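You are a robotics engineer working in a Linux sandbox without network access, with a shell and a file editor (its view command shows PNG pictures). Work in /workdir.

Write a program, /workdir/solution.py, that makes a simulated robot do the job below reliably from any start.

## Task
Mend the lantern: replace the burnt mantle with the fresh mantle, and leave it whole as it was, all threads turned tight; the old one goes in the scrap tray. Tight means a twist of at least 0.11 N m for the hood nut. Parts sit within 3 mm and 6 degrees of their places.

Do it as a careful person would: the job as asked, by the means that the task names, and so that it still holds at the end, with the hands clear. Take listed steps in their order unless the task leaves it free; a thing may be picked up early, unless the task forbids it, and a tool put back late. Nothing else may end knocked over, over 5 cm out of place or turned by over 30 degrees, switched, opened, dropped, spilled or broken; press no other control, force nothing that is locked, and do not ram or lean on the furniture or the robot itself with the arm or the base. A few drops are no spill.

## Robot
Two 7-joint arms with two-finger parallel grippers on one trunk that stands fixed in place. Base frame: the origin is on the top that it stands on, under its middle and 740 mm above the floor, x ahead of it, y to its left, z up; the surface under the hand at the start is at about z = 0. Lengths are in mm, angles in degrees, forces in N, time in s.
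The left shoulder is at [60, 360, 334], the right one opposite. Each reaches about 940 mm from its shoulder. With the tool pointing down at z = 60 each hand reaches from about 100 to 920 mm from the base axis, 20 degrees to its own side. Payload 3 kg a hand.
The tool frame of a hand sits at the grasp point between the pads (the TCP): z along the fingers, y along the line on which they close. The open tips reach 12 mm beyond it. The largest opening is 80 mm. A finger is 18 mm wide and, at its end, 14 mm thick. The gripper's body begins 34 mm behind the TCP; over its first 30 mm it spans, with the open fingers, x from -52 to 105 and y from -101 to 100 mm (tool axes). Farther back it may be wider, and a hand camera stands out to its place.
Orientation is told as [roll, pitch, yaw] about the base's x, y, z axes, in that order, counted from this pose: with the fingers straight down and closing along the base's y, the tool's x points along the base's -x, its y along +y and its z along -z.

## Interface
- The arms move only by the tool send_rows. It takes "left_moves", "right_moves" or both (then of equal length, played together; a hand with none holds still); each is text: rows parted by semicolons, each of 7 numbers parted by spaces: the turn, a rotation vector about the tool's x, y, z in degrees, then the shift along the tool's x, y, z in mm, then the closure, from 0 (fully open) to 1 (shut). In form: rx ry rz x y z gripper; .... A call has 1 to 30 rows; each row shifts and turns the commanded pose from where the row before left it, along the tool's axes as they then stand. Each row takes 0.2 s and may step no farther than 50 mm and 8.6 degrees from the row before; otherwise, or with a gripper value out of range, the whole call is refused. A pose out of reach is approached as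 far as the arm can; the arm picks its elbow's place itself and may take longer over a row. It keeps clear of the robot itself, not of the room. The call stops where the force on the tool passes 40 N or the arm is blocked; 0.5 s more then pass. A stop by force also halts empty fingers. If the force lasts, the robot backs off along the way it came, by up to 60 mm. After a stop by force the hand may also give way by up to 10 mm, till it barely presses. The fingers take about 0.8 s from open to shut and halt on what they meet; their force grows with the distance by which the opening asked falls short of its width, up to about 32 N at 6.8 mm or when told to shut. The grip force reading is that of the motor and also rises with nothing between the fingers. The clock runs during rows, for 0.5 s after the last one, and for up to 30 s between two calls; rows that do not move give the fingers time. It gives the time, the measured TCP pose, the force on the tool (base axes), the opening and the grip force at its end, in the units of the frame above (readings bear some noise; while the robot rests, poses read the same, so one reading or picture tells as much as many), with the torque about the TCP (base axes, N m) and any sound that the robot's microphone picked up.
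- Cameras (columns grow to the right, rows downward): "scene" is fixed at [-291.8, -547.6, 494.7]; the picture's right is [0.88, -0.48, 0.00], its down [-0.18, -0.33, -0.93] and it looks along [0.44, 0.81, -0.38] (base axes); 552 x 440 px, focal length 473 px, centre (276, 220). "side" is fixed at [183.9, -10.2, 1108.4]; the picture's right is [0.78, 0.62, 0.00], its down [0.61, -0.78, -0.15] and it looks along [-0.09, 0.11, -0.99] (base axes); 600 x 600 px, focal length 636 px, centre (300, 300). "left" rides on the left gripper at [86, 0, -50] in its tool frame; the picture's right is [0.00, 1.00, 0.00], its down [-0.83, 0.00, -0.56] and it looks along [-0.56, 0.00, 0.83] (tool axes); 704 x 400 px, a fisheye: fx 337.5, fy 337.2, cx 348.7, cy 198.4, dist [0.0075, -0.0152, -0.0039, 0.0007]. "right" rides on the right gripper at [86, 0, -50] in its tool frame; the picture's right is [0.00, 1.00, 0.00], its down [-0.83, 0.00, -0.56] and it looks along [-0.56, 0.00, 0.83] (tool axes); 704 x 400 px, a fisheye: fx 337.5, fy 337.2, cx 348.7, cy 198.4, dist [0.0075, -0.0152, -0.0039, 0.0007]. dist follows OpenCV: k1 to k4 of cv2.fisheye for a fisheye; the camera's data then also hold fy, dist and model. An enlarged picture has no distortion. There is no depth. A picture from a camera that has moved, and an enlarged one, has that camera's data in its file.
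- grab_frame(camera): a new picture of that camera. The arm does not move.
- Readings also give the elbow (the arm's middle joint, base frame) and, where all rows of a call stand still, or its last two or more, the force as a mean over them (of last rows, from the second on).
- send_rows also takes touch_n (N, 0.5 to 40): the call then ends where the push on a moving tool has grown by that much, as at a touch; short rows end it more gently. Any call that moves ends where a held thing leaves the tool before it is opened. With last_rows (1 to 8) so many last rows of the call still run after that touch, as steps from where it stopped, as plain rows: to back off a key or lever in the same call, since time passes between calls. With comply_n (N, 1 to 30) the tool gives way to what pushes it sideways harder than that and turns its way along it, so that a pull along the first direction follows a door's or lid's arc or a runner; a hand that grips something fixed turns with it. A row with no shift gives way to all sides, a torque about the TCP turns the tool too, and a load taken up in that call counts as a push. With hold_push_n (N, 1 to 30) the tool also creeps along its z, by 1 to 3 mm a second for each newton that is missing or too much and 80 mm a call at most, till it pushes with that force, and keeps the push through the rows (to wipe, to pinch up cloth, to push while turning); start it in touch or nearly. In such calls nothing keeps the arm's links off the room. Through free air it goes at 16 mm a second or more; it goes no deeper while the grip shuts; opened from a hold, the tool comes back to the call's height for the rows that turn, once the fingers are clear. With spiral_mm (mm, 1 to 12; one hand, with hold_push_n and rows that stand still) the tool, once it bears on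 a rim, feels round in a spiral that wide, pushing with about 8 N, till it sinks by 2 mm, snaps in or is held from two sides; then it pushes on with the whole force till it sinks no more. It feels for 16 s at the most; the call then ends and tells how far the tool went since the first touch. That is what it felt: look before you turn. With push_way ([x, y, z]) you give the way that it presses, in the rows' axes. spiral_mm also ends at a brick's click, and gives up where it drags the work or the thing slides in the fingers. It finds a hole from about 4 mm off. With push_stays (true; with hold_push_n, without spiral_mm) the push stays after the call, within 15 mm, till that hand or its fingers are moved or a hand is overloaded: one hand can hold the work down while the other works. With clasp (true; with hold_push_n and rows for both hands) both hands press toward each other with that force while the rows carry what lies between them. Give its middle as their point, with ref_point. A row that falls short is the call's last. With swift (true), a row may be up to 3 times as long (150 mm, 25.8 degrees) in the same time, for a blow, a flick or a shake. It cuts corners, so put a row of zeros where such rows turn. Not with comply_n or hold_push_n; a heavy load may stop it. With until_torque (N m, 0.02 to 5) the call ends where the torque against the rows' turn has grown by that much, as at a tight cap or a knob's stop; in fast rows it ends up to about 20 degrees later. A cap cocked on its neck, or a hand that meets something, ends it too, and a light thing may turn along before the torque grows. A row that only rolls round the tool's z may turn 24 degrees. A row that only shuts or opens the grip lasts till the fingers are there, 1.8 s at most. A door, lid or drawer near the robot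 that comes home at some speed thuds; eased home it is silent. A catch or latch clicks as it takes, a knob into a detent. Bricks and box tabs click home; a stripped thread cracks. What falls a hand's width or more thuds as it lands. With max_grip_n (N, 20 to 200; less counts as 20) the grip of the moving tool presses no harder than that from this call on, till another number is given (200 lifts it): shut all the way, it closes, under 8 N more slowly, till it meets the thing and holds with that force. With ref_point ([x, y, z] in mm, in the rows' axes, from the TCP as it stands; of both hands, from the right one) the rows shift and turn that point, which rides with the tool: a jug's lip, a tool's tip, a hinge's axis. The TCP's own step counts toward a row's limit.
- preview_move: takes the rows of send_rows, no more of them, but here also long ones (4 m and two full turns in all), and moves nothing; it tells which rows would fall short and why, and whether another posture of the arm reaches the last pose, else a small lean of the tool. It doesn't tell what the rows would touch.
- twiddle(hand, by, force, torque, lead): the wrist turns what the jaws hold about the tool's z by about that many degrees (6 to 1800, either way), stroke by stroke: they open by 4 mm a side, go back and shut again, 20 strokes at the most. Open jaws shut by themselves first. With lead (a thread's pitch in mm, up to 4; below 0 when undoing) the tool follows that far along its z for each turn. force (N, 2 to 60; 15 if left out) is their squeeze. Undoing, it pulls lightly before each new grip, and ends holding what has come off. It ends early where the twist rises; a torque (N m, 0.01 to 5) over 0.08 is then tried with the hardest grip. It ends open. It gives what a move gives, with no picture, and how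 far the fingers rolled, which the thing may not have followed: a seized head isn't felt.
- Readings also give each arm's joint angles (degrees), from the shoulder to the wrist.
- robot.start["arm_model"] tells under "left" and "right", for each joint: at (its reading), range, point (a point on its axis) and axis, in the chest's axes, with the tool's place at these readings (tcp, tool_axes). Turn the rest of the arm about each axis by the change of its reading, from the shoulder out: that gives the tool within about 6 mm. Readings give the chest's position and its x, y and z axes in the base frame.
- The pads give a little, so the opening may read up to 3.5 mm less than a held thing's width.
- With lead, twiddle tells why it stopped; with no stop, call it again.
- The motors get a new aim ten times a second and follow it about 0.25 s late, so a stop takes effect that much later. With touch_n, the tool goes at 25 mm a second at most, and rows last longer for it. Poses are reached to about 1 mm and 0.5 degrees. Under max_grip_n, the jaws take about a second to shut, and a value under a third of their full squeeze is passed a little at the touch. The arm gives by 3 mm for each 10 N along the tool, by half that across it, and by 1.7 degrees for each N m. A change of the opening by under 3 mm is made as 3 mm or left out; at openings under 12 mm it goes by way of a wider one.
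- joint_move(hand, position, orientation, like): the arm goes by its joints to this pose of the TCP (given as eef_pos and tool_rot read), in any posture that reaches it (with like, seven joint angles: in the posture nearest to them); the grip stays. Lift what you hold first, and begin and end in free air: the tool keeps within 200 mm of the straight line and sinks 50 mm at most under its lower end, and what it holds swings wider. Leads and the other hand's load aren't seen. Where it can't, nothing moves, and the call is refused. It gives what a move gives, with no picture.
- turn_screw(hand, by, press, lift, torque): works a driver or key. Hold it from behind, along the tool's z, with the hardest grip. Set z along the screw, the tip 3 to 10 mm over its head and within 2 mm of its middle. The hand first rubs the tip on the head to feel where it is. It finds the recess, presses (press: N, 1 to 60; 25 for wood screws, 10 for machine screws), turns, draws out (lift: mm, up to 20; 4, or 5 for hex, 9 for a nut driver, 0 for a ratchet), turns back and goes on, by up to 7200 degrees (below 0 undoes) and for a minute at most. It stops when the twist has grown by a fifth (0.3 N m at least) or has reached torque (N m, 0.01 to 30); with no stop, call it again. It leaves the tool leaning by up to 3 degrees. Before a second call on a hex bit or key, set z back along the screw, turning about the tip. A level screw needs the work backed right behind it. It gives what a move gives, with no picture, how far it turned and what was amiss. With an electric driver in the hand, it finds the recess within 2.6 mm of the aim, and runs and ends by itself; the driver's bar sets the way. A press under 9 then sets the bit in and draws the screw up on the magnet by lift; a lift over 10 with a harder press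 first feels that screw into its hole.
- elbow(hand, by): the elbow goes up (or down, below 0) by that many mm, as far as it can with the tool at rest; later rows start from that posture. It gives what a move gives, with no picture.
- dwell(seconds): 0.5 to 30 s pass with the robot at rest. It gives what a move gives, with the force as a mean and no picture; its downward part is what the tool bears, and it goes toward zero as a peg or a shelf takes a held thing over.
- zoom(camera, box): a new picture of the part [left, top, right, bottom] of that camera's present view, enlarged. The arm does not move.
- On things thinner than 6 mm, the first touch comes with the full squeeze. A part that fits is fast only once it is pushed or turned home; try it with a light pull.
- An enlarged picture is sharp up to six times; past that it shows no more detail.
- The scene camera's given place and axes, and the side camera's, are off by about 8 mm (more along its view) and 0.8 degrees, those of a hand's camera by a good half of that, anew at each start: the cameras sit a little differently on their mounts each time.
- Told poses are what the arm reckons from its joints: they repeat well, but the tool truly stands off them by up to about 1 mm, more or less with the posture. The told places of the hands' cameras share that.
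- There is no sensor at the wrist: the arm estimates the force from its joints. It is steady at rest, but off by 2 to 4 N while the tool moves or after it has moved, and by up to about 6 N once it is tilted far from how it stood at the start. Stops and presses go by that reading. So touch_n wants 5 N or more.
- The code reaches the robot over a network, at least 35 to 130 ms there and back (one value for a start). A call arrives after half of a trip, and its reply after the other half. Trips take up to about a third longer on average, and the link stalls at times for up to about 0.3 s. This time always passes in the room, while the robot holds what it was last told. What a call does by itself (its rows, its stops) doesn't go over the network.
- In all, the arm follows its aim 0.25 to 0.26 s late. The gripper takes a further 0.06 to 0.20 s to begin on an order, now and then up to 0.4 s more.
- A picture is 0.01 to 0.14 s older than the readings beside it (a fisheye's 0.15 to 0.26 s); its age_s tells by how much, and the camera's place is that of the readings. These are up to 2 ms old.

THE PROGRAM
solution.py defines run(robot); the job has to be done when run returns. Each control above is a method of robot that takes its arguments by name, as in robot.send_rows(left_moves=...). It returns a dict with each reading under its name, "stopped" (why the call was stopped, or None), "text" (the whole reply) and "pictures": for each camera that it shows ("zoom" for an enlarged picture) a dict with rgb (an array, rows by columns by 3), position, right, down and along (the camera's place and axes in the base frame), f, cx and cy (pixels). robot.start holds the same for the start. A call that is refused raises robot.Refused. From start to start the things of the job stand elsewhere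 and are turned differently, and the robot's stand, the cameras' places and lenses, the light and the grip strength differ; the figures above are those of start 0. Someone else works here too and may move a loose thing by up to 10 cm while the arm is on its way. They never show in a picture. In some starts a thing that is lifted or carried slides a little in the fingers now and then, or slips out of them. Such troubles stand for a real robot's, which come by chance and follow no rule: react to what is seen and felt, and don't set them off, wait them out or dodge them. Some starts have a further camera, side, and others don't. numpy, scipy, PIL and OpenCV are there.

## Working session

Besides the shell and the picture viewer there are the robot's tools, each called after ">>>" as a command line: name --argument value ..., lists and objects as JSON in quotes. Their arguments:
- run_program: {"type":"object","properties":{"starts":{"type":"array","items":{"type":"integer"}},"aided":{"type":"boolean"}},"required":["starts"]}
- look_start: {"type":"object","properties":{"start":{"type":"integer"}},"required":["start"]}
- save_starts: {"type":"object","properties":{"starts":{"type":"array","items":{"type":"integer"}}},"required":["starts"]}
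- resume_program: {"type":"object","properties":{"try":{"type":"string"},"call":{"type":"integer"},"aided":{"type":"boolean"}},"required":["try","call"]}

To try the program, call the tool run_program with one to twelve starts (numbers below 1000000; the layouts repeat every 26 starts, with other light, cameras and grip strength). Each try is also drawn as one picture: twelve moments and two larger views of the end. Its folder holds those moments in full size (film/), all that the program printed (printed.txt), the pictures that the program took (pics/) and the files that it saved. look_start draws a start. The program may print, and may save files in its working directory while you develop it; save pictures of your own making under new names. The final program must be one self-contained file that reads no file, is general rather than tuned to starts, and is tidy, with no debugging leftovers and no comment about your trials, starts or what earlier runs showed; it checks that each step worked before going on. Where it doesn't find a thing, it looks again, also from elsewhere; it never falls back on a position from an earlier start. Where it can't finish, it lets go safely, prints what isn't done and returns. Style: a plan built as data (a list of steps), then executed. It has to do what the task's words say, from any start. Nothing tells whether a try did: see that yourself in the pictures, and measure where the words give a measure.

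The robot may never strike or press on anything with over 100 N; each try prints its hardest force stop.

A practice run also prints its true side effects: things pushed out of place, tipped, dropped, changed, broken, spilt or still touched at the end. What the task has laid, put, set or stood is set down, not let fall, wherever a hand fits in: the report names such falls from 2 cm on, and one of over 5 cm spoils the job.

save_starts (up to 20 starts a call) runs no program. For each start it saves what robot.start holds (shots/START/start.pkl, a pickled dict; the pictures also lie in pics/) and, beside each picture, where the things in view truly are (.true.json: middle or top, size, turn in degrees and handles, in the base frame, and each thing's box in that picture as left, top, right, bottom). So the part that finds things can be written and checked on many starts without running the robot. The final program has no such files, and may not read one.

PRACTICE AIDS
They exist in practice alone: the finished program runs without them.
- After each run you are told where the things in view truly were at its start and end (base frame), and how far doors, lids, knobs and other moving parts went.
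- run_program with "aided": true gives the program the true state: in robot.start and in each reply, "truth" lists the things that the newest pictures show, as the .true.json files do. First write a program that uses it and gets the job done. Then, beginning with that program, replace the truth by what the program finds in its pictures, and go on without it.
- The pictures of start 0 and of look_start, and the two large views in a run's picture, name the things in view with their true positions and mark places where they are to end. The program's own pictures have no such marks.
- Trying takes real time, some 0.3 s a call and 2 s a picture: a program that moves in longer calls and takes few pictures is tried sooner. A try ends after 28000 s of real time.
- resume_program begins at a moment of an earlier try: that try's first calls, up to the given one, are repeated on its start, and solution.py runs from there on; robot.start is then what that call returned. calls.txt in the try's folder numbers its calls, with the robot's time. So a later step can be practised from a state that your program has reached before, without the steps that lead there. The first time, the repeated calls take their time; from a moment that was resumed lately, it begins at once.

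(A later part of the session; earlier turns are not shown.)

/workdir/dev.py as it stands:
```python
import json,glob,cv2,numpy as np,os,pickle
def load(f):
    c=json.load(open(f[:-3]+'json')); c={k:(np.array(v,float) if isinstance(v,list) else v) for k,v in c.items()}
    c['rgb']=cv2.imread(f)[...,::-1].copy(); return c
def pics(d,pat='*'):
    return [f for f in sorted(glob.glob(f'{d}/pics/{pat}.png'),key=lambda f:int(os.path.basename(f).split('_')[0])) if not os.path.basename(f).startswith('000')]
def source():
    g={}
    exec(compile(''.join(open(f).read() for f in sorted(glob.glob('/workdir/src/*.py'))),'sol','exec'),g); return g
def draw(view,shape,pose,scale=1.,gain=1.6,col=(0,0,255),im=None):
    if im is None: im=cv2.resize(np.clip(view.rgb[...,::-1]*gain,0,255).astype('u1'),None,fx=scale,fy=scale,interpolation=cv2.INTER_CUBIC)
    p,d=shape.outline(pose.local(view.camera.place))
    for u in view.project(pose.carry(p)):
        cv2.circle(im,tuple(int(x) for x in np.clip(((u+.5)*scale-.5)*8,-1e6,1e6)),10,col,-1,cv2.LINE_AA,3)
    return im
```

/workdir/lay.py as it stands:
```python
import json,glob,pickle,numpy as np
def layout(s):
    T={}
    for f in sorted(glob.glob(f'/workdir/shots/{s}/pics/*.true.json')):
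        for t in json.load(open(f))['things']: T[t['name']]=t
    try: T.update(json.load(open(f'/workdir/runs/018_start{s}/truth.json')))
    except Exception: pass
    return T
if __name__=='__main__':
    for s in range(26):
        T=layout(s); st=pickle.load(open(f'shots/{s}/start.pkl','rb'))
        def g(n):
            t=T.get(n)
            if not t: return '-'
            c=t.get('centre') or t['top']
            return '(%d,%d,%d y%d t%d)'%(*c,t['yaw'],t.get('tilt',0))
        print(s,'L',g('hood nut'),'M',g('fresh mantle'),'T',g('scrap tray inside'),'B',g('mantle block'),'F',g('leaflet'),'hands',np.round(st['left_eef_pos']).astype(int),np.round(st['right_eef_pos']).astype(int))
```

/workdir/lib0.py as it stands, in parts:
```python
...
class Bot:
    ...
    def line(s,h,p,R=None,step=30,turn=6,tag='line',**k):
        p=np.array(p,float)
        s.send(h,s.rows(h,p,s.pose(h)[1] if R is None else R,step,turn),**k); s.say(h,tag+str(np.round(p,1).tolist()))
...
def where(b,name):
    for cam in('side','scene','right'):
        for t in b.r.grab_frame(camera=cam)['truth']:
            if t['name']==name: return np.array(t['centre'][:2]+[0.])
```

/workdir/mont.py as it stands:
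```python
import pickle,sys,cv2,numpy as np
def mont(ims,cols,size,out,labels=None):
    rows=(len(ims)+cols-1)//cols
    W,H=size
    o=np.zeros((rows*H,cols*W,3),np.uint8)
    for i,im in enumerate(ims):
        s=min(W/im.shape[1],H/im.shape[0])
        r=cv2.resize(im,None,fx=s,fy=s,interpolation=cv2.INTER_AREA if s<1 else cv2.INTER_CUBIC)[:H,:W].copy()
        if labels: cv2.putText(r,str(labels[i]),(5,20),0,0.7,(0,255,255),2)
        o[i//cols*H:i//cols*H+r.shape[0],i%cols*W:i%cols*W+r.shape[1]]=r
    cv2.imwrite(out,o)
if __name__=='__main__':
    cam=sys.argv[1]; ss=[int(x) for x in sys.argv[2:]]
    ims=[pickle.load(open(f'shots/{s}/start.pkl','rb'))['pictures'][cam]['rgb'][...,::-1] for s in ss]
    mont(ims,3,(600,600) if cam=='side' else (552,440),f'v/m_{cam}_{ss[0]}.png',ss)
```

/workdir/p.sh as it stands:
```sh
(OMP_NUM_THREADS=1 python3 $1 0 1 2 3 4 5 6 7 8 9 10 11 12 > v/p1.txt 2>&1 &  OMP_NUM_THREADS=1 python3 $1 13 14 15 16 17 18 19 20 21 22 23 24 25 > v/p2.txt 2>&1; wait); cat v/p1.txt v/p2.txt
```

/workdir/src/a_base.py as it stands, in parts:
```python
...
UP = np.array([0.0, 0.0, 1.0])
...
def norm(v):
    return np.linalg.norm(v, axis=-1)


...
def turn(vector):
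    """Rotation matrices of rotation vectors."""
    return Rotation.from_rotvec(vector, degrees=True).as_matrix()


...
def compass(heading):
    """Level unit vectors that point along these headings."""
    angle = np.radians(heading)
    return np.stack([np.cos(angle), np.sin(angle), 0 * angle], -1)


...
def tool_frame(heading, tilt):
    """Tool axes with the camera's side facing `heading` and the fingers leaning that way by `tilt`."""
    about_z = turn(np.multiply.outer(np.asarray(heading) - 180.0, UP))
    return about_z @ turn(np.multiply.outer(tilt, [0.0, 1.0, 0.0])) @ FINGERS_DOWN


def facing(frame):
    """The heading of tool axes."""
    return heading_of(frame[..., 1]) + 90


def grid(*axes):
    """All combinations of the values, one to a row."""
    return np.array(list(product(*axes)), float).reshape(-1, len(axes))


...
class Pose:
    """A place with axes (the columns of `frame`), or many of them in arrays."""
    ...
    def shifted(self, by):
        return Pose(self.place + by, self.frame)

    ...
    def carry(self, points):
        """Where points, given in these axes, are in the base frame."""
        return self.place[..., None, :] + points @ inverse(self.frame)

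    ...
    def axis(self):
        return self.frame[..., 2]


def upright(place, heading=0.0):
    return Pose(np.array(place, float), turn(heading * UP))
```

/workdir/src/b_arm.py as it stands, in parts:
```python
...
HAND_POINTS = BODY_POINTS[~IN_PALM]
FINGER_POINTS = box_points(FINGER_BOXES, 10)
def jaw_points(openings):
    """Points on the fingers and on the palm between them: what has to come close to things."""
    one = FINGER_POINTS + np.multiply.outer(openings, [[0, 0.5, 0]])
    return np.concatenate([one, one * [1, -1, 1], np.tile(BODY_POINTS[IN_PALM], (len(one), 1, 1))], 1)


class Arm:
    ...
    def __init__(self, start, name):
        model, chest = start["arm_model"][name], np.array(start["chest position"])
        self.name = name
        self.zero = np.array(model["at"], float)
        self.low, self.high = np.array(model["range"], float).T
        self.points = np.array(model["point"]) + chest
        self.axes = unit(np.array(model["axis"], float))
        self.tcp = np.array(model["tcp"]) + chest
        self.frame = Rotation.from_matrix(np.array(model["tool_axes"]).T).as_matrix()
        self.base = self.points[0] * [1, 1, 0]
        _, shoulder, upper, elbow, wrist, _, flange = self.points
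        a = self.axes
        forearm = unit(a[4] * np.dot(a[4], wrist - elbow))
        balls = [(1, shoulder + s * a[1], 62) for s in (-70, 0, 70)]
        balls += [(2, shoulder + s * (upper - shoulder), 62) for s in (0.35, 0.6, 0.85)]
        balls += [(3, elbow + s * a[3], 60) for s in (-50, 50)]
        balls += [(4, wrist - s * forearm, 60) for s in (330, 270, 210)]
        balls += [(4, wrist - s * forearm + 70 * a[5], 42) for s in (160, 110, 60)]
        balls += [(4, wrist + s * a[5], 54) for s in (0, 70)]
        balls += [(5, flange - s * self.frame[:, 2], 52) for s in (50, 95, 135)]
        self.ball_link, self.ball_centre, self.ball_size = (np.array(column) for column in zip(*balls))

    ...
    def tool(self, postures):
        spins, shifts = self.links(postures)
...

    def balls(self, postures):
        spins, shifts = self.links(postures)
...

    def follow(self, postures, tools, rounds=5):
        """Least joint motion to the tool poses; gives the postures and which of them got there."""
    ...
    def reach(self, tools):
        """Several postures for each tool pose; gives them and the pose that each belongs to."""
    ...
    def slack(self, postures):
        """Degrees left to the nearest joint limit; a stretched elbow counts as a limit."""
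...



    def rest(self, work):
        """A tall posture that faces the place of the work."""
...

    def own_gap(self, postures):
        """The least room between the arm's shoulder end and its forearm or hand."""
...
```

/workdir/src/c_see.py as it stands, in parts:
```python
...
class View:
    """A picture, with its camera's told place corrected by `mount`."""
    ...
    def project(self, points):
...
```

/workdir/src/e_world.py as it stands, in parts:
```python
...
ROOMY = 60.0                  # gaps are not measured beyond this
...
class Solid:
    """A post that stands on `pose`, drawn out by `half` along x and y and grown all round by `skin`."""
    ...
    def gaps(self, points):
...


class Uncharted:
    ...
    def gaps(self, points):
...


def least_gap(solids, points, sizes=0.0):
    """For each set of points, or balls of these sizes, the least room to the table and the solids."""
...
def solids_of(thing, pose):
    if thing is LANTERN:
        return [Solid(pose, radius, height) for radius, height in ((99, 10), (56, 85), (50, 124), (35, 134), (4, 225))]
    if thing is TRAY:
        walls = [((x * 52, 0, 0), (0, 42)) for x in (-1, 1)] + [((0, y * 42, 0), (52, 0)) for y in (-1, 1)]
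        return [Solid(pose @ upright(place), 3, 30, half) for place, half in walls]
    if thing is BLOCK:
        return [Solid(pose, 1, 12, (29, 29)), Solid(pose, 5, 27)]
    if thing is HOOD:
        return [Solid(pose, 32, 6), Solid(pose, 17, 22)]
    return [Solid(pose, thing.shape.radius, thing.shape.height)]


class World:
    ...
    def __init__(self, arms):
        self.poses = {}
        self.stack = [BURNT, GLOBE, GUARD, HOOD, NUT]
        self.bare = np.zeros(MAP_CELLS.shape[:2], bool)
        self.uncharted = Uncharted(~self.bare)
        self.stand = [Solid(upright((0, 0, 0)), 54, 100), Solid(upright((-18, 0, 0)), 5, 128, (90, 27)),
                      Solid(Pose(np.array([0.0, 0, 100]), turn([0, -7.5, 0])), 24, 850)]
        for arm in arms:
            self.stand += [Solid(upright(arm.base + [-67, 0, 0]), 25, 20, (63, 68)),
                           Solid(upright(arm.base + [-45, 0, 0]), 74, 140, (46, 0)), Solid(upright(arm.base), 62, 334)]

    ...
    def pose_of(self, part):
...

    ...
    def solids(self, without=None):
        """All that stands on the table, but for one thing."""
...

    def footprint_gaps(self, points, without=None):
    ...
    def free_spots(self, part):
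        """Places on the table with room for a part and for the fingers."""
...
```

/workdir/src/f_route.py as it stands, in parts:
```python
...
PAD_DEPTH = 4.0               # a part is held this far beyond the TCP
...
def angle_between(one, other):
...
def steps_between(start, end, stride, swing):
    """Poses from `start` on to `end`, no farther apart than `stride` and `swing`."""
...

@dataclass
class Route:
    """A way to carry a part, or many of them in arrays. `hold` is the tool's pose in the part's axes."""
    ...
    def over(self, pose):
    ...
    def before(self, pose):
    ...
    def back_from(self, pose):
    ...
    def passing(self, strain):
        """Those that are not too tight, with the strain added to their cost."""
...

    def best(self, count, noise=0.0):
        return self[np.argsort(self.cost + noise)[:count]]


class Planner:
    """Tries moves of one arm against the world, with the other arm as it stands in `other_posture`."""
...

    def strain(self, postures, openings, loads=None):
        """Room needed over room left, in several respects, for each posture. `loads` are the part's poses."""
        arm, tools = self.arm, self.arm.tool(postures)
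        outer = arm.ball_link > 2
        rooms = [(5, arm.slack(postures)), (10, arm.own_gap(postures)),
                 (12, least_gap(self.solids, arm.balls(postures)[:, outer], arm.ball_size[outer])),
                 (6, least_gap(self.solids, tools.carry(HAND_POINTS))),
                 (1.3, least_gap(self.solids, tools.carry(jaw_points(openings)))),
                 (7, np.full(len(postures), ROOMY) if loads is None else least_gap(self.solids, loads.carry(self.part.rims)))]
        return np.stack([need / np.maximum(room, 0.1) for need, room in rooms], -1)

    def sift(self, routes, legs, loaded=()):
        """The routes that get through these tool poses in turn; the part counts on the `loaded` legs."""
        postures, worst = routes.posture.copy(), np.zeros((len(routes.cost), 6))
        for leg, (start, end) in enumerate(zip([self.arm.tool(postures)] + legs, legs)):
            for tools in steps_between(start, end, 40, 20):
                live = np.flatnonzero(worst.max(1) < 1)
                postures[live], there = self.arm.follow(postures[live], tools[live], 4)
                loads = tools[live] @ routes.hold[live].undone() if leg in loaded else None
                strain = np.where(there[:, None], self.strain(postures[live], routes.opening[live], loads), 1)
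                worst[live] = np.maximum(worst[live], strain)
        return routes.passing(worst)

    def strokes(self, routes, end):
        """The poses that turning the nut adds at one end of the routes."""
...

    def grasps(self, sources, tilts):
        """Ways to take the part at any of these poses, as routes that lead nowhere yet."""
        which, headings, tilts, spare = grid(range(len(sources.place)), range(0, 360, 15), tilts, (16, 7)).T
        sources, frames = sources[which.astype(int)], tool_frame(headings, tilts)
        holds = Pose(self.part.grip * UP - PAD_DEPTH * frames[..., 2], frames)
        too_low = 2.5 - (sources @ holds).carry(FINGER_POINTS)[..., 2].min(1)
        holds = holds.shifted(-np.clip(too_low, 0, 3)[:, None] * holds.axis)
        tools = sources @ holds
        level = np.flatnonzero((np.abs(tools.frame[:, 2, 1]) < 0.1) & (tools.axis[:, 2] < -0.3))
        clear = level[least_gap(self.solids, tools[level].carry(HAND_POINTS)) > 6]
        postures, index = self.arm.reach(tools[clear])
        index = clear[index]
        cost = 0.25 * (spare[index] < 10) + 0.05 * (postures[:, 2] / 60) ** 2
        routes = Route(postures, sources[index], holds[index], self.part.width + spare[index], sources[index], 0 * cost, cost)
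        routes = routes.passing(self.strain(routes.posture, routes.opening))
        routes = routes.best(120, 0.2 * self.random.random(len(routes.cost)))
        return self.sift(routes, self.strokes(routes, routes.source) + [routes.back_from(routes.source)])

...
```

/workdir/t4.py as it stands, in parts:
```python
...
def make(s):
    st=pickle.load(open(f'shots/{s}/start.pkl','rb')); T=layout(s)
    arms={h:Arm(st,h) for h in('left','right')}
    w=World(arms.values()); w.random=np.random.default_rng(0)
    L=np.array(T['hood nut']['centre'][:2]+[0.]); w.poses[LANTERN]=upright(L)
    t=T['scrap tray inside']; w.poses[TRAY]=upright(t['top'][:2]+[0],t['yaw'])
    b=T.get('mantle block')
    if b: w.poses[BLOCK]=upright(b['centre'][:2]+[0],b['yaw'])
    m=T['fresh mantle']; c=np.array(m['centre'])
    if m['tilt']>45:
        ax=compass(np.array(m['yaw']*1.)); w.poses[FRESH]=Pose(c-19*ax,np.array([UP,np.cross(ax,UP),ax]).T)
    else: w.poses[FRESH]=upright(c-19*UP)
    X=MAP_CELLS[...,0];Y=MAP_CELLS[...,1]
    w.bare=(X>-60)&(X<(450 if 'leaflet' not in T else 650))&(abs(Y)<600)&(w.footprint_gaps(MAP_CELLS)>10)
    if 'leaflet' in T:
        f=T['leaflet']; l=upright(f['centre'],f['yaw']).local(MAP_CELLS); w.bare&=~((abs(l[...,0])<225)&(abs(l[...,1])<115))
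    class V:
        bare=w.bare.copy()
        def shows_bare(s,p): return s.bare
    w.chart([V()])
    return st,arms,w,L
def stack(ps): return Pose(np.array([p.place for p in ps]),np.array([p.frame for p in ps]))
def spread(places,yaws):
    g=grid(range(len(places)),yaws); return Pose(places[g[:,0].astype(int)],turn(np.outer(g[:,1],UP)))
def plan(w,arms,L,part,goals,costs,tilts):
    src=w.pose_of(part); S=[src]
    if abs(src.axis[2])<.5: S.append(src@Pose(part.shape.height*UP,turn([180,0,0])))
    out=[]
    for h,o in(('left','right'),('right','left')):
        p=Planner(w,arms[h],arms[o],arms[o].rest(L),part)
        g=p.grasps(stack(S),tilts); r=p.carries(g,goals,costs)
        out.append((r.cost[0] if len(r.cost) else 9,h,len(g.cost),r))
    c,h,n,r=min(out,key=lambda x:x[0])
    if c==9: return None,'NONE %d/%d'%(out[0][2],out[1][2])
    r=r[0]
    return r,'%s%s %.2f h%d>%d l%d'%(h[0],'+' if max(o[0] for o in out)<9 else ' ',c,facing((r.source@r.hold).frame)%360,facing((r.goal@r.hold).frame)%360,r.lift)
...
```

```bash
cd /workdir; python3 - <<'E'
a=open('src/f_route.py').read()
a=a[:a.index("    def grasps(")]+'''    def hand_room(self, tools, openings):
        """The hand's share of the strain alone, which is quickly known even for very many poses."""
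        keys = np.c_[tools.place, 20 * tools.frame.reshape(-1, 9), openings].round()
        _, first, back = np.unique(keys, axis=0, return_index=True, return_inverse=True)
        return self.hand_strain(tools[first], openings[first])[back.ravel()]

    def grasps(self, sources, tilts, rake):
        """Ways to take the part at any of these poses, as routes that lead nowhere yet.

        With `rake`, the hand may also stand to one side, so that a finger draws the part in as it shuts."""
        part, styles = self.part, np.array([(16, 0, 0), (7, 0, 0.25), (99, -1, 0.5), (99, 1, 0.5)])
        which, style, headings, tilts = grid(range(len(sources.place)), range(4 if rake else 2), range(0, 360, 10), tilts).T
        spare, side, cost = styles[style.astype(int)].T
        openings, frames = np.minimum(part.width + spare, 80), tool_frame(headings, tilts)
        aside = (side * np.maximum(openings - part.width - 12, 0) / 2)[:, None] * frames[..., 1]
        sources = sources[which.astype(int)] @ Pose(aside, np.eye(3))
        holds = Pose(part.grip * UP - PAD_DEPTH * frames[..., 2], frames)
        too_low = 2.5 - (sources @ holds).carry(FINGER_POINTS)[..., 2].min(1)
        holds = holds.shifted(-np.clip(too_low, 0, 3)[:, None] * holds.axis)
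        routes = Route(np.zeros((len(cost), 7)), sources, holds, openings, sources, 0 * cost, cost)
        tools = sources @ holds
        routes = routes[(np.abs(tools.frame[:, 2, 1]) < 0.1) & (tools.axis[:, 2] < -0.3)]
        routes = self.pick(routes.passing(self.hand_room(routes.source @ routes.hold, routes.opening)), 100)
        postures, index = self.arm.reach(routes.source @ routes.hold)
        routes = replace(routes[index], posture=postures, cost=routes.cost[index] + 0.05 * (postures[:, 2] / 60) ** 2)
        routes = self.pick(routes.passing(self.strain(routes.posture, routes.opening)), 120)
        return self.sift(routes, self.strokes(routes, routes.source) + [routes.back_from(routes.source)])

    def carries(self, grasps, goals, goal_costs):
        """Routes from these grasps to any of the goals, the best first."""
        grasp, goal = grid(range(len(grasps.cost)), range(len(goal_costs))).astype(int).T
        routes = replace(grasps[grasp], goal=goals[goal])
        start, end = routes.source @ routes.hold, routes.goal @ routes.hold
        swing = angle_between(start, end)
        routes.cost += goal_costs[goal] + 0.6 * (swing / 120) ** 2
        routes = self.pick(routes[(end.axis[:, 2] < -0.3) & (swing < 160)], 20000)
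        routes = self.pick(routes.passing(self.hand_room(routes.goal @ routes.hold, routes.opening)), 500)
        postures = routes.posture
        for tools in steps_between(routes.source @ routes.hold, routes.goal @ routes.hold, 150, 40):
            postures, there = self.arm.follow(postures, tools, 4)
        routes = self.pick(routes.passing(np.where(there[:, None], self.strain(postures, routes.opening), 1)), 40)
        route, lift = grid(range(len(routes.cost)), (70, 150, 245)).T
        routes = replace(routes[route.astype(int)], lift=lift)
        routes.cost += lift / 3000
        legs = [routes.over(routes.source), routes.before(routes.goal), routes.over(routes.goal), routes.goal @ routes.hold,
                *self.strokes(routes, routes.goal), routes.back_from(routes.goal)]
        routes = self.sift(routes, legs, loaded=(1, 2))
        return routes[np.argsort(routes.cost)]
'''
a=a.replace('''
    def best(self, count, noise=0.0):
        return self[np.argsort(self.cost + noise)[:count]]
''','')
a=a[:a.index("    def strain(")]+'''    def pick(self, routes, count):
        """So many of the routes, by lot, the cheap ones being the likelier."""
        return routes[np.argsort(routes.cost - 0.25 * self.random.gumbel(size=len(routes.cost)))[:count]]

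    def hand_strain(self, tools, openings):
        return strains((6, least_gap(self.solids, tools.carry(HAND_POINTS))),
                       (1.3, least_gap(self.solids, tools.carry(jaw_points(openings)))))

    def strain(self, postures, openings, loads=None):
        """How tight each posture is, in several respects. `loads` are the carried part's poses."""
        arm, outer = self.arm, self.arm.ball_link > 2
        load_gap = np.full(len(postures), ROOMY) if loads is None else least_gap(self.solids, loads.carry(self.part.rims))
        links_gap = least_gap(self.solids, arm.balls(postures)[:, outer], arm.ball_size[outer])
        return np.c_[self.hand_strain(arm.tool(postures), openings),
                     strains((5, arm.slack(postures)), (10, arm.own_gap(postures)), (12, links_gap), (7, load_gap))]

'''+a[a.index("    def sift("):]
a=a.replace('''@dataclass
class Route:''','''def strains(*needs):
    """Room needed over room left, side by side; 1 or more is too tight."""
    return np.stack([need / np.maximum(room, 0.1) for need, room in needs], -1)


@dataclass
class Route:''')
open('src/f_route.py','w').write(a)
a=open('src/e_world.py').read()
a=a.replace('''                           Solid(upright(arm.base + [-45, 0, 0]), 74, 140, (46, 0)), Solid(upright(arm.base), 62, 334)]''','''                           *(Solid(upright(arm.base + [-back, 0, 0]), radius, height, (back, 0))
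                             for back, radius, height in ((42, 73, 45), (42, 68, 90), (25, 63, 140), (0, 58, 334)))]''')
a=a.replace("((99, 10), (56, 85), (50, 124), (35, 134), (4, 225))","((99, 10), (56, 75), (50, 124), (35, 134), (4, 225))")
a=a.replace("        self.poses = {}\n","        self.random = np.random.default_rng(0)\n        self.poses = {}\n")
open('src/e_world.py','w').write(a)
a=open('src/b_arm.py').read()
a=a.replace("        balls += [(2, shoulder + s * (upper","        balls += [(1, shoulder + s * a[1] - 70 * UP, 56) for s in (-28, 28)]\n        balls += [(2, shoulder + s * (upper")
open('src/b_arm.py','w').write(a)
a=open('t4.py').read()
a=a[:a.index("def plan(")].replace("compass(np.array(m['yaw']*1.))","compass(np.array(m['yaw']+90.))")+'''ANY=(-20,-10,0,15,30,45,66,78,90,105,120)
def plan(w,arms,L,part,goals,costs,tilts):
    src=w.pose_of(part); S=[src]
    if abs(src.axis[2])<.5: S.append(src@Pose(part.shape.height*UP,turn([180,0,0])))
    out=[]
    for h,o in(('left','right'),('right','left')):
        p=Planner(w,arms[h],arms[o],arms[o].rest(L),part)
        g=p.grasps(stack(S),tilts,tilts is ANY); r=p.carries(g,goals,costs)
        out.append((r.cost[0] if len(r.cost) else 99,h,len(g.cost),r))
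    c,h,n,r=min(out,key=lambda x:x[0])
    if c==99: return None,'NONE %d/%d'%(out[0][2],out[1][2])
    r=r[0]
    return r,'%s%s %.2f h%d>%d t%d o%d l%d'%(h[0],'+' if max(o[0] for o in out)<99 else ' ',c,facing((r.source@r.hold).frame)%360,facing((r.goal@r.hold).frame)%360,np.degrees(np.arccos(-r.hold.axis[2])),r.opening,r.lift)
def spots(w,part):
    G=spread(w.free_spots(part),range(0,360,30))
    c=norm(G.place-w.poses[LANTERN].place)/500
    for t in(TRAY,FRESH):
        if t is not part: c+=2*np.exp(-(norm(G.place-w.poses[t].place)/130)**2)
    return G,c
if __name__=='__main__':
  for s in [int(x) for x in sys.argv[1:]]:
    st,arms,w,L=make(s); t0=time.time(); line=[]
    keep=w.stack; w.stack=[]
    seat=lambda: spread(w.seat(FRESH).place[None],range(0,360,10))
    r,t=plan(w,arms,L,FRESH,seat(),np.zeros(36),FRESH.tilts); w.stack=keep
    if r is None:
        src=w.poses[FRESH]; G,c=spots(w,FRESH); G=G@Pose(src.place*UP*(abs(src.axis[2])<.5),src.frame)
        r,t=plan(w,arms,L,FRESH,G,norm(G.place-[330,0,0])/200,ANY); line.append('RELAY '+t)
        if r is not None: w.poses[FRESH]=r.goal
    for part in(NUT,HOOD,GUARD,GLOBE):
        r,t=plan(w,arms,L,part,*spots(w,part),part.tilts); line.append(t[:6])
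        w.stack.pop(); w.poses[part]=r.goal if r else upright([600,0,0])
    G=spread(w.poses[TRAY].carry(grid((-20,0,20),(-12,0,12),[4,12])),range(0,360,10))
    r,t=plan(w,arms,L,BURNT,G,norm(G.place-w.poses[TRAY].place)/200+(G.place[:,2]>5)*.5,BURNT.tilts); line.append(t+(' z%d'%r.goal.place[2] if r else '')); w.stack.pop()
    r,t=plan(w,arms,L,FRESH,seat(),np.zeros(36),FRESH.tilts); line.append(t)
    print(s,'%.0fs'%(time.time()-t0),' | '.join(line),flush=True)
'''
open('t4.py','w').write(a)
E
bash p.sh t4.py
```

```text
0 19s r+ 1.6 | r+ 1.4 | l+ 1.4 | l+ 1.5 | r+ 1.87 h200>200 t40 o40 l245 z4 | r  2.54 h150>170 t39 o40 l150
/workdir/t4.py:41: RuntimeWarning: invalid value encountered in arccos
  return r,'%s%s %.2f h%d>%d t%d o%d l%d'%(h[0],'+' if max(o[0] for o in out)<99 else ' ',c,facing((r.source@r.hold).frame)%360,facing((r.goal@r.hold).frame)%360,np.degrees(np.arccos(-r.hold.axis[2])),r.opening,r.lift)
Traceback (most recent call last):
  File "/workdir/t4.py", line 59, in <module>
    r,t=plan(w,arms,L,part,*spots(w,part),part.tilts); line.append(t[:6])
        ~~~~^^^^^^^^^^^^^^^^^^^^^^^^^^^^^^^^^^^^^^^^^
  File "/workdir/t4.py", line 41, in plan
    return r,'%s%s %.2f h%d>%d t%d o%d l%d'%(h[0],'+' if max(o[0] for o in out)<99 else ' ',c,facing((r.source@r.hold).frame)%360,facing((r.goal@r.hold).frame)%360,np.degrees(np.arccos(-r.hold.axis[2])),r.opening,r.lift)
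             ~~~~~~~~~~~~~~~~~~~~~~~~~~~~~~^~~~~~~~~~~~~~~~~~~~~~~~~~~~~~~~~~~~~~~~~~~~~~~~~~~~~~~~~~~~~~~~~~~~~~~~~~~~~~~~~~~~~~~~~~~~~~~~~~~~~~~~~~~~~~~~~~~~~~~~~~~~~~~~~~~~~~~~~~~~~~~~~~~~~~~~~~~~~~~~~~~~~~~~~~~~~~~~~
ValueError: cannot convert float NaN to integer
13 22s r+ 1.9 | r+ 1.6 | l+ 1.3 | l+ 1.6 | l+ 1.72 h160>160 t40 o40 l245 z4 | r+ 1.67 h250>250 t40 o40 l70
14 20s l+ 2.0 | l+ 1.8 | l+ 1.9 | r+ 2.1 | r  2.11 h220>200 t39 o40 l245 z4 | l+ 1.89 h340>49 t40 o40 l70
/workdir/t4.py:41: RuntimeWarning: invalid value encountered in arccos
  return r,'%s%s %.2f h%d>%d t%d o%d l%d'%(h[0],'+' if max(o[0] for o in out)<99 else ' ',c,facing((r.source@r.hold).frame)%360,facing((r.goal@r.hold).frame)%360,np.degrees(np.arccos(-r.hold.axis[2])),r.opening,r.lift)
Traceback (most recent call last):
  File "/workdir/t4.py", line 59, in <module>
    r,t=plan(w,arms,L,part,*spots(w,part),part.tilts); line.append(t[:6])
        ~~~~^^^^^^^^^^^^^^^^^^^^^^^^^^^^^^^^^^^^^^^^^
  File "/workdir/t4.py", line 41, in plan
    return r,'%s%s %.2f h%d>%d t%d o%d l%d'%(h[0],'+' if max(o[0] for o in out)<99 else ' ',c,facing((r.source@r.hold).frame)%360,facing((r.goal@r.hold).frame)%360,np.degrees(np.arccos(-r.hold.axis[2])),r.opening,r.lift)
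             ~~~~~~~~~~~~~~~~~~~~~~~~~~~~~~^~~~~~~~~~~~~~~~~~~~~~~~~~~~~~~~~~~~~~~~~~~~~~~~~~~~~~~~~~~~~~~~~~~~~~~~~~~~~~~~~~~~~~~~~~~~~~~~~~~~~~~~~~~~~~~~~~~~~~~~~~~~~~~~~~~~~~~~~~~~~~~~~~~~~~~~~~~~~~~~~~~~~~~~~~~~~~~~~
ValueError: cannot convert float NaN to integer
```

```bash
cd /workdir; sed -i 's/np.arccos(-r.hold.axis\[2\])/np.arccos(min(1,-r.hold.axis[2]))+.001/' t4.py; bash p.sh t4.py 2>&1 | cut -c1-220
```

```text
0 20s r+ 1.6 | r+ 1.4 | l+ 1.4 | l+ 1.5 | r+ 1.87 h200>200 t40 o40 l245 z4 | r  2.54 h150>170 t40 o40 l150
1 21s r+ 1.7 | r+ 1.4 | l+ 1.5 | r+ 1.4 | l+ 1.73 h160>190 t40 o40 l245 z4 | r+ 1.64 h140>170 t40 o40 l70
2 13s RELAY NONE 0/0 | r  1.7 | r  1.3 | r+ 1.5 | r+ 1.7 | r+ 1.84 h140>170 t40 o40 l245 z4 | NONE 0/0
3 18s r+ 1.6 | r+ 1.4 | l+ 1.2 | l+ 1.5 | l  1.96 h160>180 t40 o40 l245 z4 | r  3.14 h90>120 t40 o40 l150
4 16s RELAY NONE 0/0 | r  1.8 | r  2.3 | r+ 1.6 | l+ 1.7 | l+ 2.13 h90>130 t40 o40 l70 z4 | NONE 0/0
5 15s l  1.7 | l  1.8 | l+ 2.4 | l+ 1.8 | l+ 2.03 h150>160 t40 o40 l245 z4 | l  2.85 h140>140 t40 o40 l70
6 16s l  2.1 | l  2.4 | l+ 1.7 | r+ 1.8 | l+ 1.94 h210>210 t40 o40 l245 z4 | r+ 1.65 h250>239 t40 o40 l70
7 15s RELAY NONE 0/1 | r  1.6 | r  1.3 | r+ 1.6 | r+ 1.6 | r+ 1.78 h210>210 t40 o40 l245 z4 | NONE 0/0
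8 16s l  1.7 | l  1.6 | r+ 2.0 | r+ 2.5 | l+ 1.85 h160>119 t40 o40 l245 z4 | l+ 1.68 h220>210 t48 o40 l150
9 16s l  1.7 | l  1.4 | l+ 1.9 | l+ 2.0 | l+ 1.67 h180>180 t40 o40 l245 z4 | l  2.20 h230>199 t40 o40 l70
10 17s l  1.7 | l  1.7 | l+ 1.7 | r+ 1.8 | l+ 1.86 h230>220 t40 o40 l245 z3 | r+ 1.69 h210>220 t40 o40 l70
11 25s RELAY r  2.93 h180>300 t10 o80 l245 | r+ 2.0 | r+ 1.8 | l+ 1.8 | r+ 1.9 | l+ 1.82 h160>200 t40 o40 l245 z4 | l+ 1.56 h89>100 t40 o40 l70
12 21s l+ 1.9 | l+ 1.5 | r+ 1.3 | l+ 1.4 | NONE 115/112 | r+ 1.64 h150>180 t40 o40 l70
13 22s r+ 1.9 | r+ 1.6 | l+ 1.3 | l+ 1.6 | l+ 1.72 h160>160 t40 o40 l245 z4 | r+ 1.67 h250>250 t40 o40 l70
14 19s l+ 2.0 | l+ 1.8 | l+ 1.9 | r+ 2.1 | r  2.11 h220>200 t40 o40 l245 z4 | l+ 1.89 h340>49 t40 o40 l70
15 21s l+ 2.0 | l+ 1.6 | l+ 1.5 | r+ 1.7 | l+ 1.67 h150>170 t40 o40 l245 z4 | r+ 1.57 h250>239 t40 o40 l70
16 14s RELAY NONE 0/0 | r  1.7 | r  1.3 | r+ 1.5 | r+ 1.6 | l+ 1.77 h130>150 t40 o40 l245 z4 | NONE 0/0
17 20s r+ 1.9 | r+ 1.5 | l+ 1.6 | r+ 1.8 | l+ 1.82 h160>200 t40 o40 l245 z4 | r+ 1.72 h130>160 t40 o40 l150
18 15s RELAY NONE 0/0 | r  1.5 | r  1.2 | r+ 1.4 | r+ 1.5 | r+ 1.76 h210>220 t40 o40 l245 z4 | NONE 0/0
19 16s RELAY r+ 1.78 h236>266 t90 o40 l70 | r  2.8 | NONE 0 | l+ 1.6 | r+ 2.0 | NONE 120/114 | l  3.99 h266>49 t66 o40 l70
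20 16s l  1.6 | l  1.6 | l+ 1.4 | r+ 1.7 | r  2.20 h190>150 t40 o40 l245 z4 | r+ 1.61 h220>220 t40 o40 l70
21 19s RELAY r  3.57 h90>59 t10 o40 l245 | r  2.1 | r  1.8 | r+ 1.9 | r+ 1.8 | l+ 1.85 h130>120 t40 o40 l245 z3 | r+ 1.59 h169>150 t40 o40 l70
22 14s RELAY NONE 0/0 | l  1.8 | l  1.4 | l+ 2.0 | r+ 1.8 | l+ 1.76 h170>160 t40 o40 l245 z3 | NONE 0/0
23 23s RELAY l+ 1.01 h100>100 t0 o40 l150 | l  2.2 | l  1.9 | r+ 1.7 | l+ 1.8 | r+ 1.88 h210>210 t40 o40 l245 z4 | l+ 1.74 h9>339 t40 o40 l70
24 22s RELAY r  1.91 h90>59 t10 o40 l245 | r  1.7 | r  1.6 | r+ 1.9 | r+ 1.6 | r+ 1.90 h150>210 t40 o40 l245 z4 | r+ 1.59 h169>140 t40 o40 l70
25 15s l  2.1 | l  2.1 | l+ 2.1 | l+ 2.1 | l+ 1.92 h180>160 t40 o40 l245 z4 | l+ 3.37 h85>120 t66 o40 l70
```

```bash
cd /workdir; cat > t7.py <<'E'
from t4 import *
from mont import mont
ims=[];S=[int(x) for x in sys.argv[1:]]
for s in S:
    st,arms,w,L=make(s)
    p=st['pictures']; cam='side' if 'side' in p else 'scene'
    ims.append(p[cam]['rgb'][...,::-1])
    g=np.min([x.gaps(MAP_CELLS+60*UP) for x in w.solids()],0); g0=w.footprint_gaps(MAP_CELLS)
    im=np.full(g.shape+(3,),200,'u1'); im[w.uncharted.gaps(MAP_CELLS)<=0]=(90,90,160); im[g0<=0]=(0,160,0); im[g<=0]=(0,0,0)
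    ims.append(cv2.resize(im[::-1,::-1][30:190,30:270],None,fx=3,fy=3,interpolation=0))
mont(ims,4,(500,420),'v/a.png',[s for s in S for _ in(0,1)])
E
python3 t7.py 18 16 19 12 24 21 2 22
```

```text
(no output)
```

View /workdir/v/a.png

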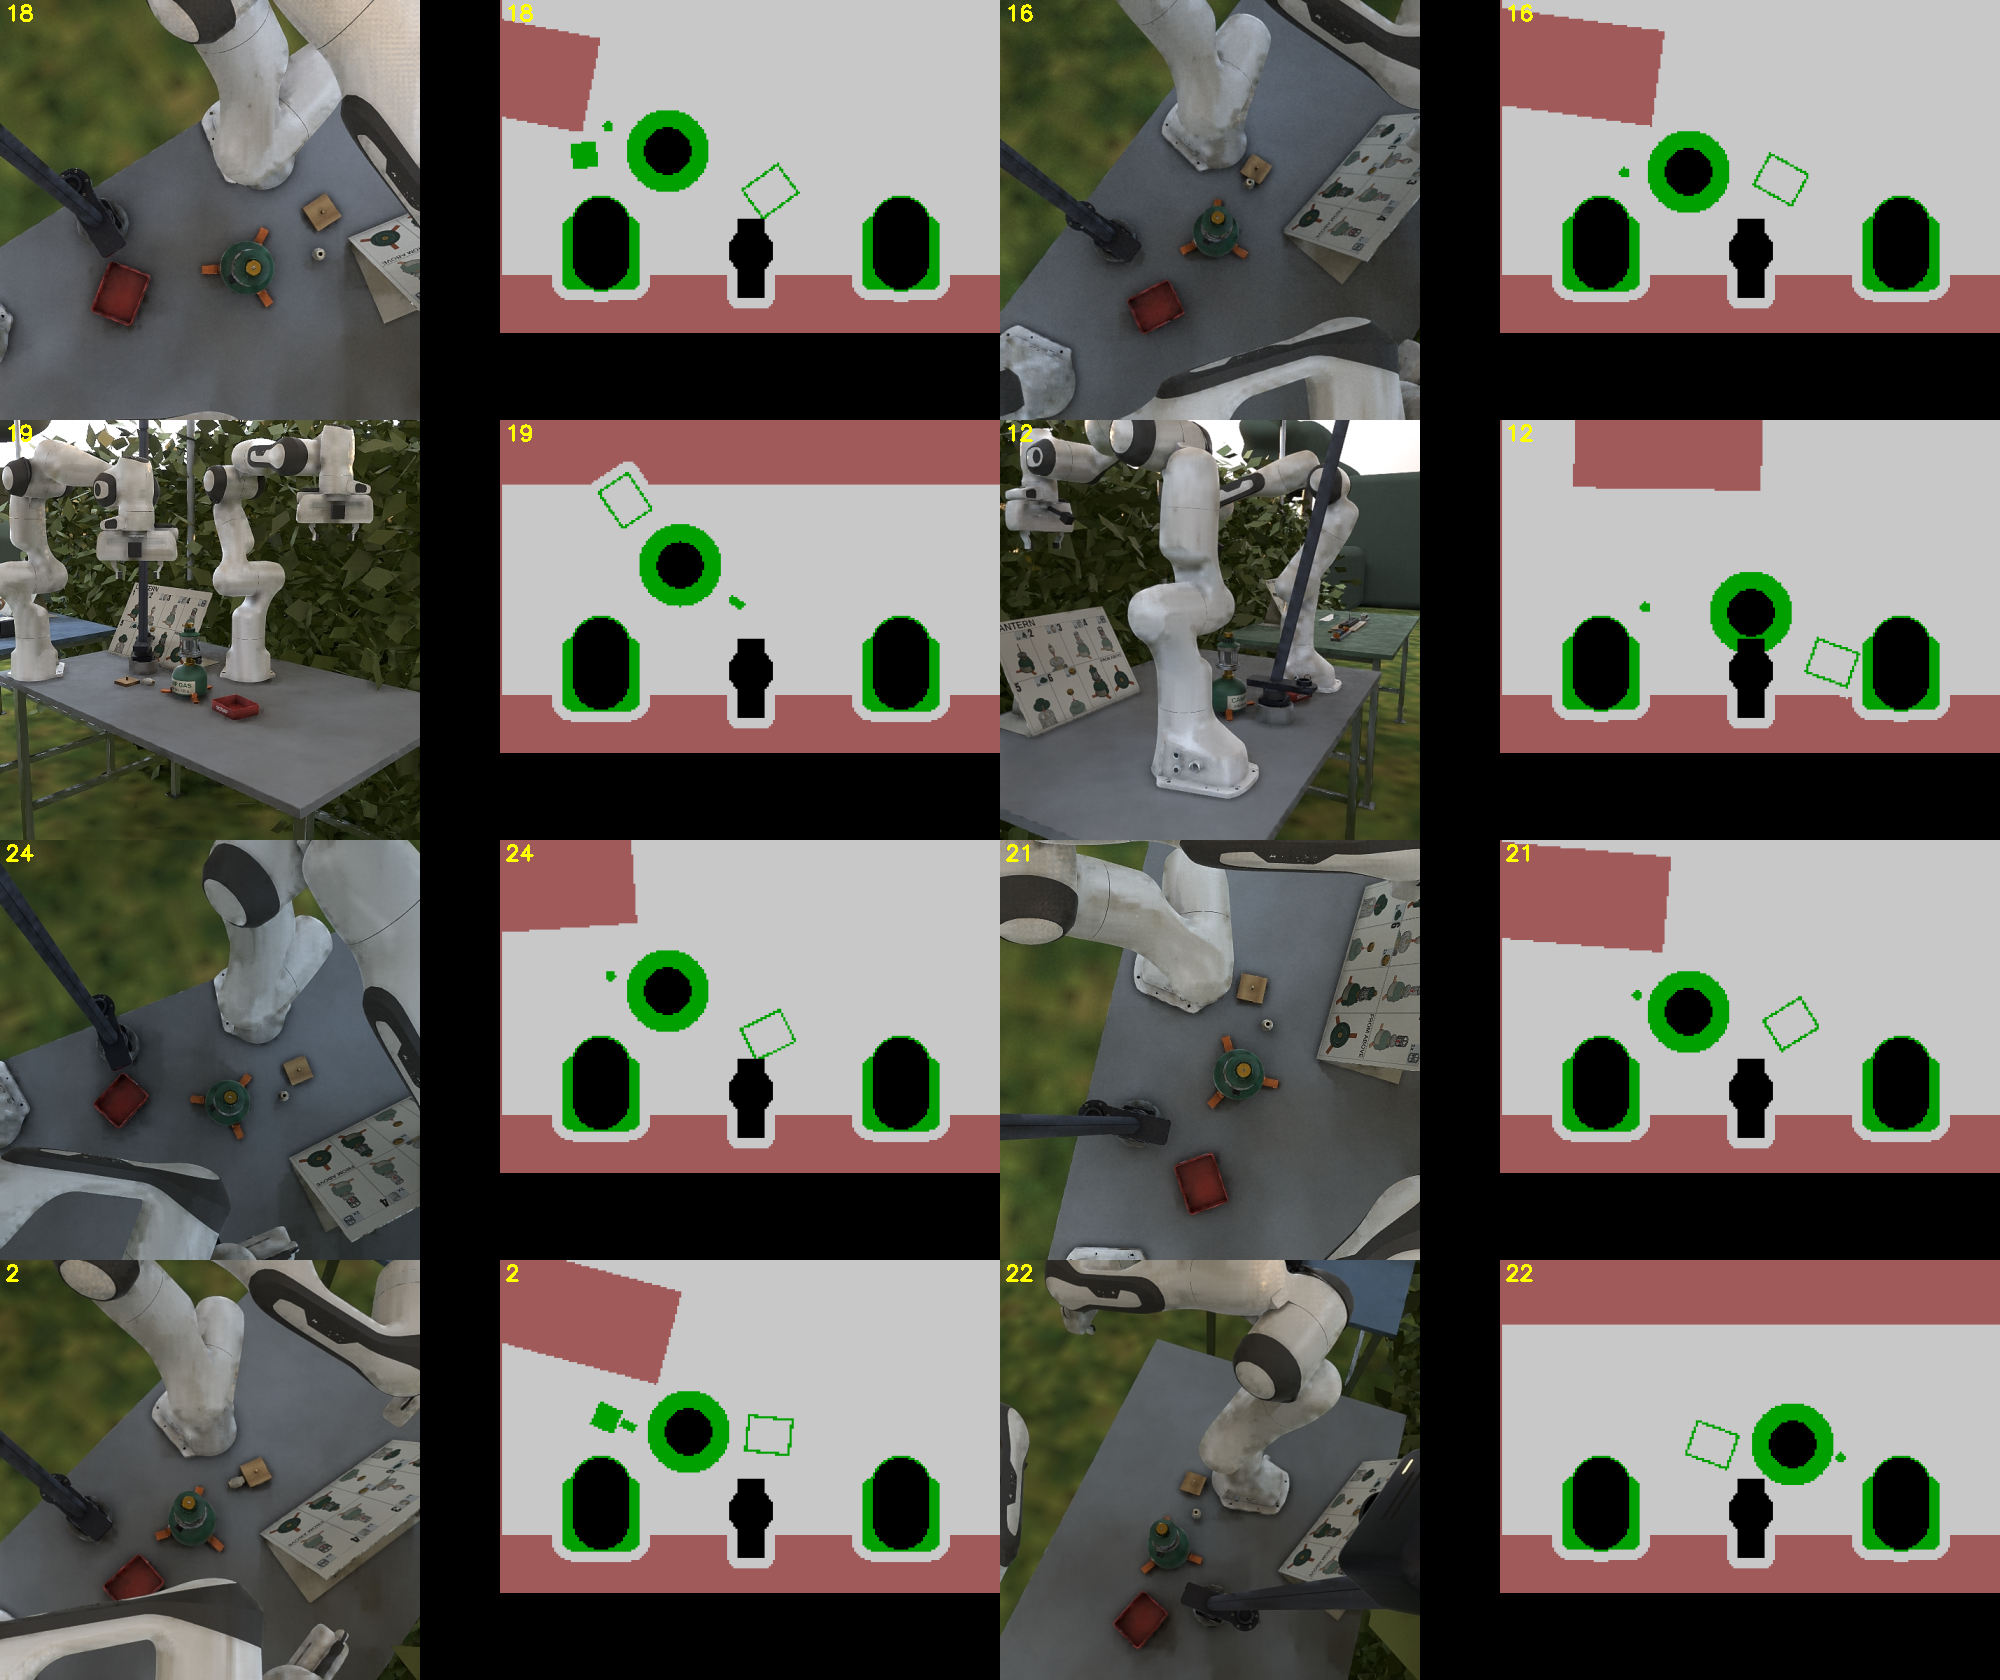

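```bash
cd /workdir; cat > t8.py <<'E'
from t4 import *
from mont import mont
I=Pose(np.zeros(3),np.eye(3))
ims=[]
for s,f in((0,'shots/0/pics/000_scene.png'),(12,'shots/12/pics/000_scene.png'),(0,pics('runs/018_start0')[0]),(2,pics('runs/018_start2')[0]),(2,pics('runs/018_start2')[4]),(7,pics('runs/018_start7')[5]),(4,pics('runs/018_start4')[1]),(6,pics('runs/018_start6')[1])):
    t=layout(s)['leaflet']; P=upright(t['centre'][:2]+[0],t['yaw']); v=View(load(f),I); sc=1.4
    im=cv2.resize(np.clip(v.rgb[...,::-1]*1.3,0,255).astype('u1'),None,fx=sc,fy=sc,interpolation=cv2.INTER_CUBIC)
    for d,col in((96,(0,0,255)),(140,(0,255,0))):
        c=np.array([[-210,96.5,0],[-210,d-96.5,265],[-210,-96.5,0],[210,-96.5,0],[210,d-96.5,265],[210,96.5,0],[210,d-96.5,265],[-210,d-96.5,265]])
        p=np.concatenate([np.linspace(a,b,20) for a,b in zip(c,c[1:])])
        cv2.polylines(im,[((v.project(P.carry(p))+.5)*sc).astype(np.int32)],False,col,1,cv2.LINE_AA)
    ims.append(im)
mont(ims,2,(900,520),'v/a.png')
E
python3 t8.py
```

```text
(no output)
```

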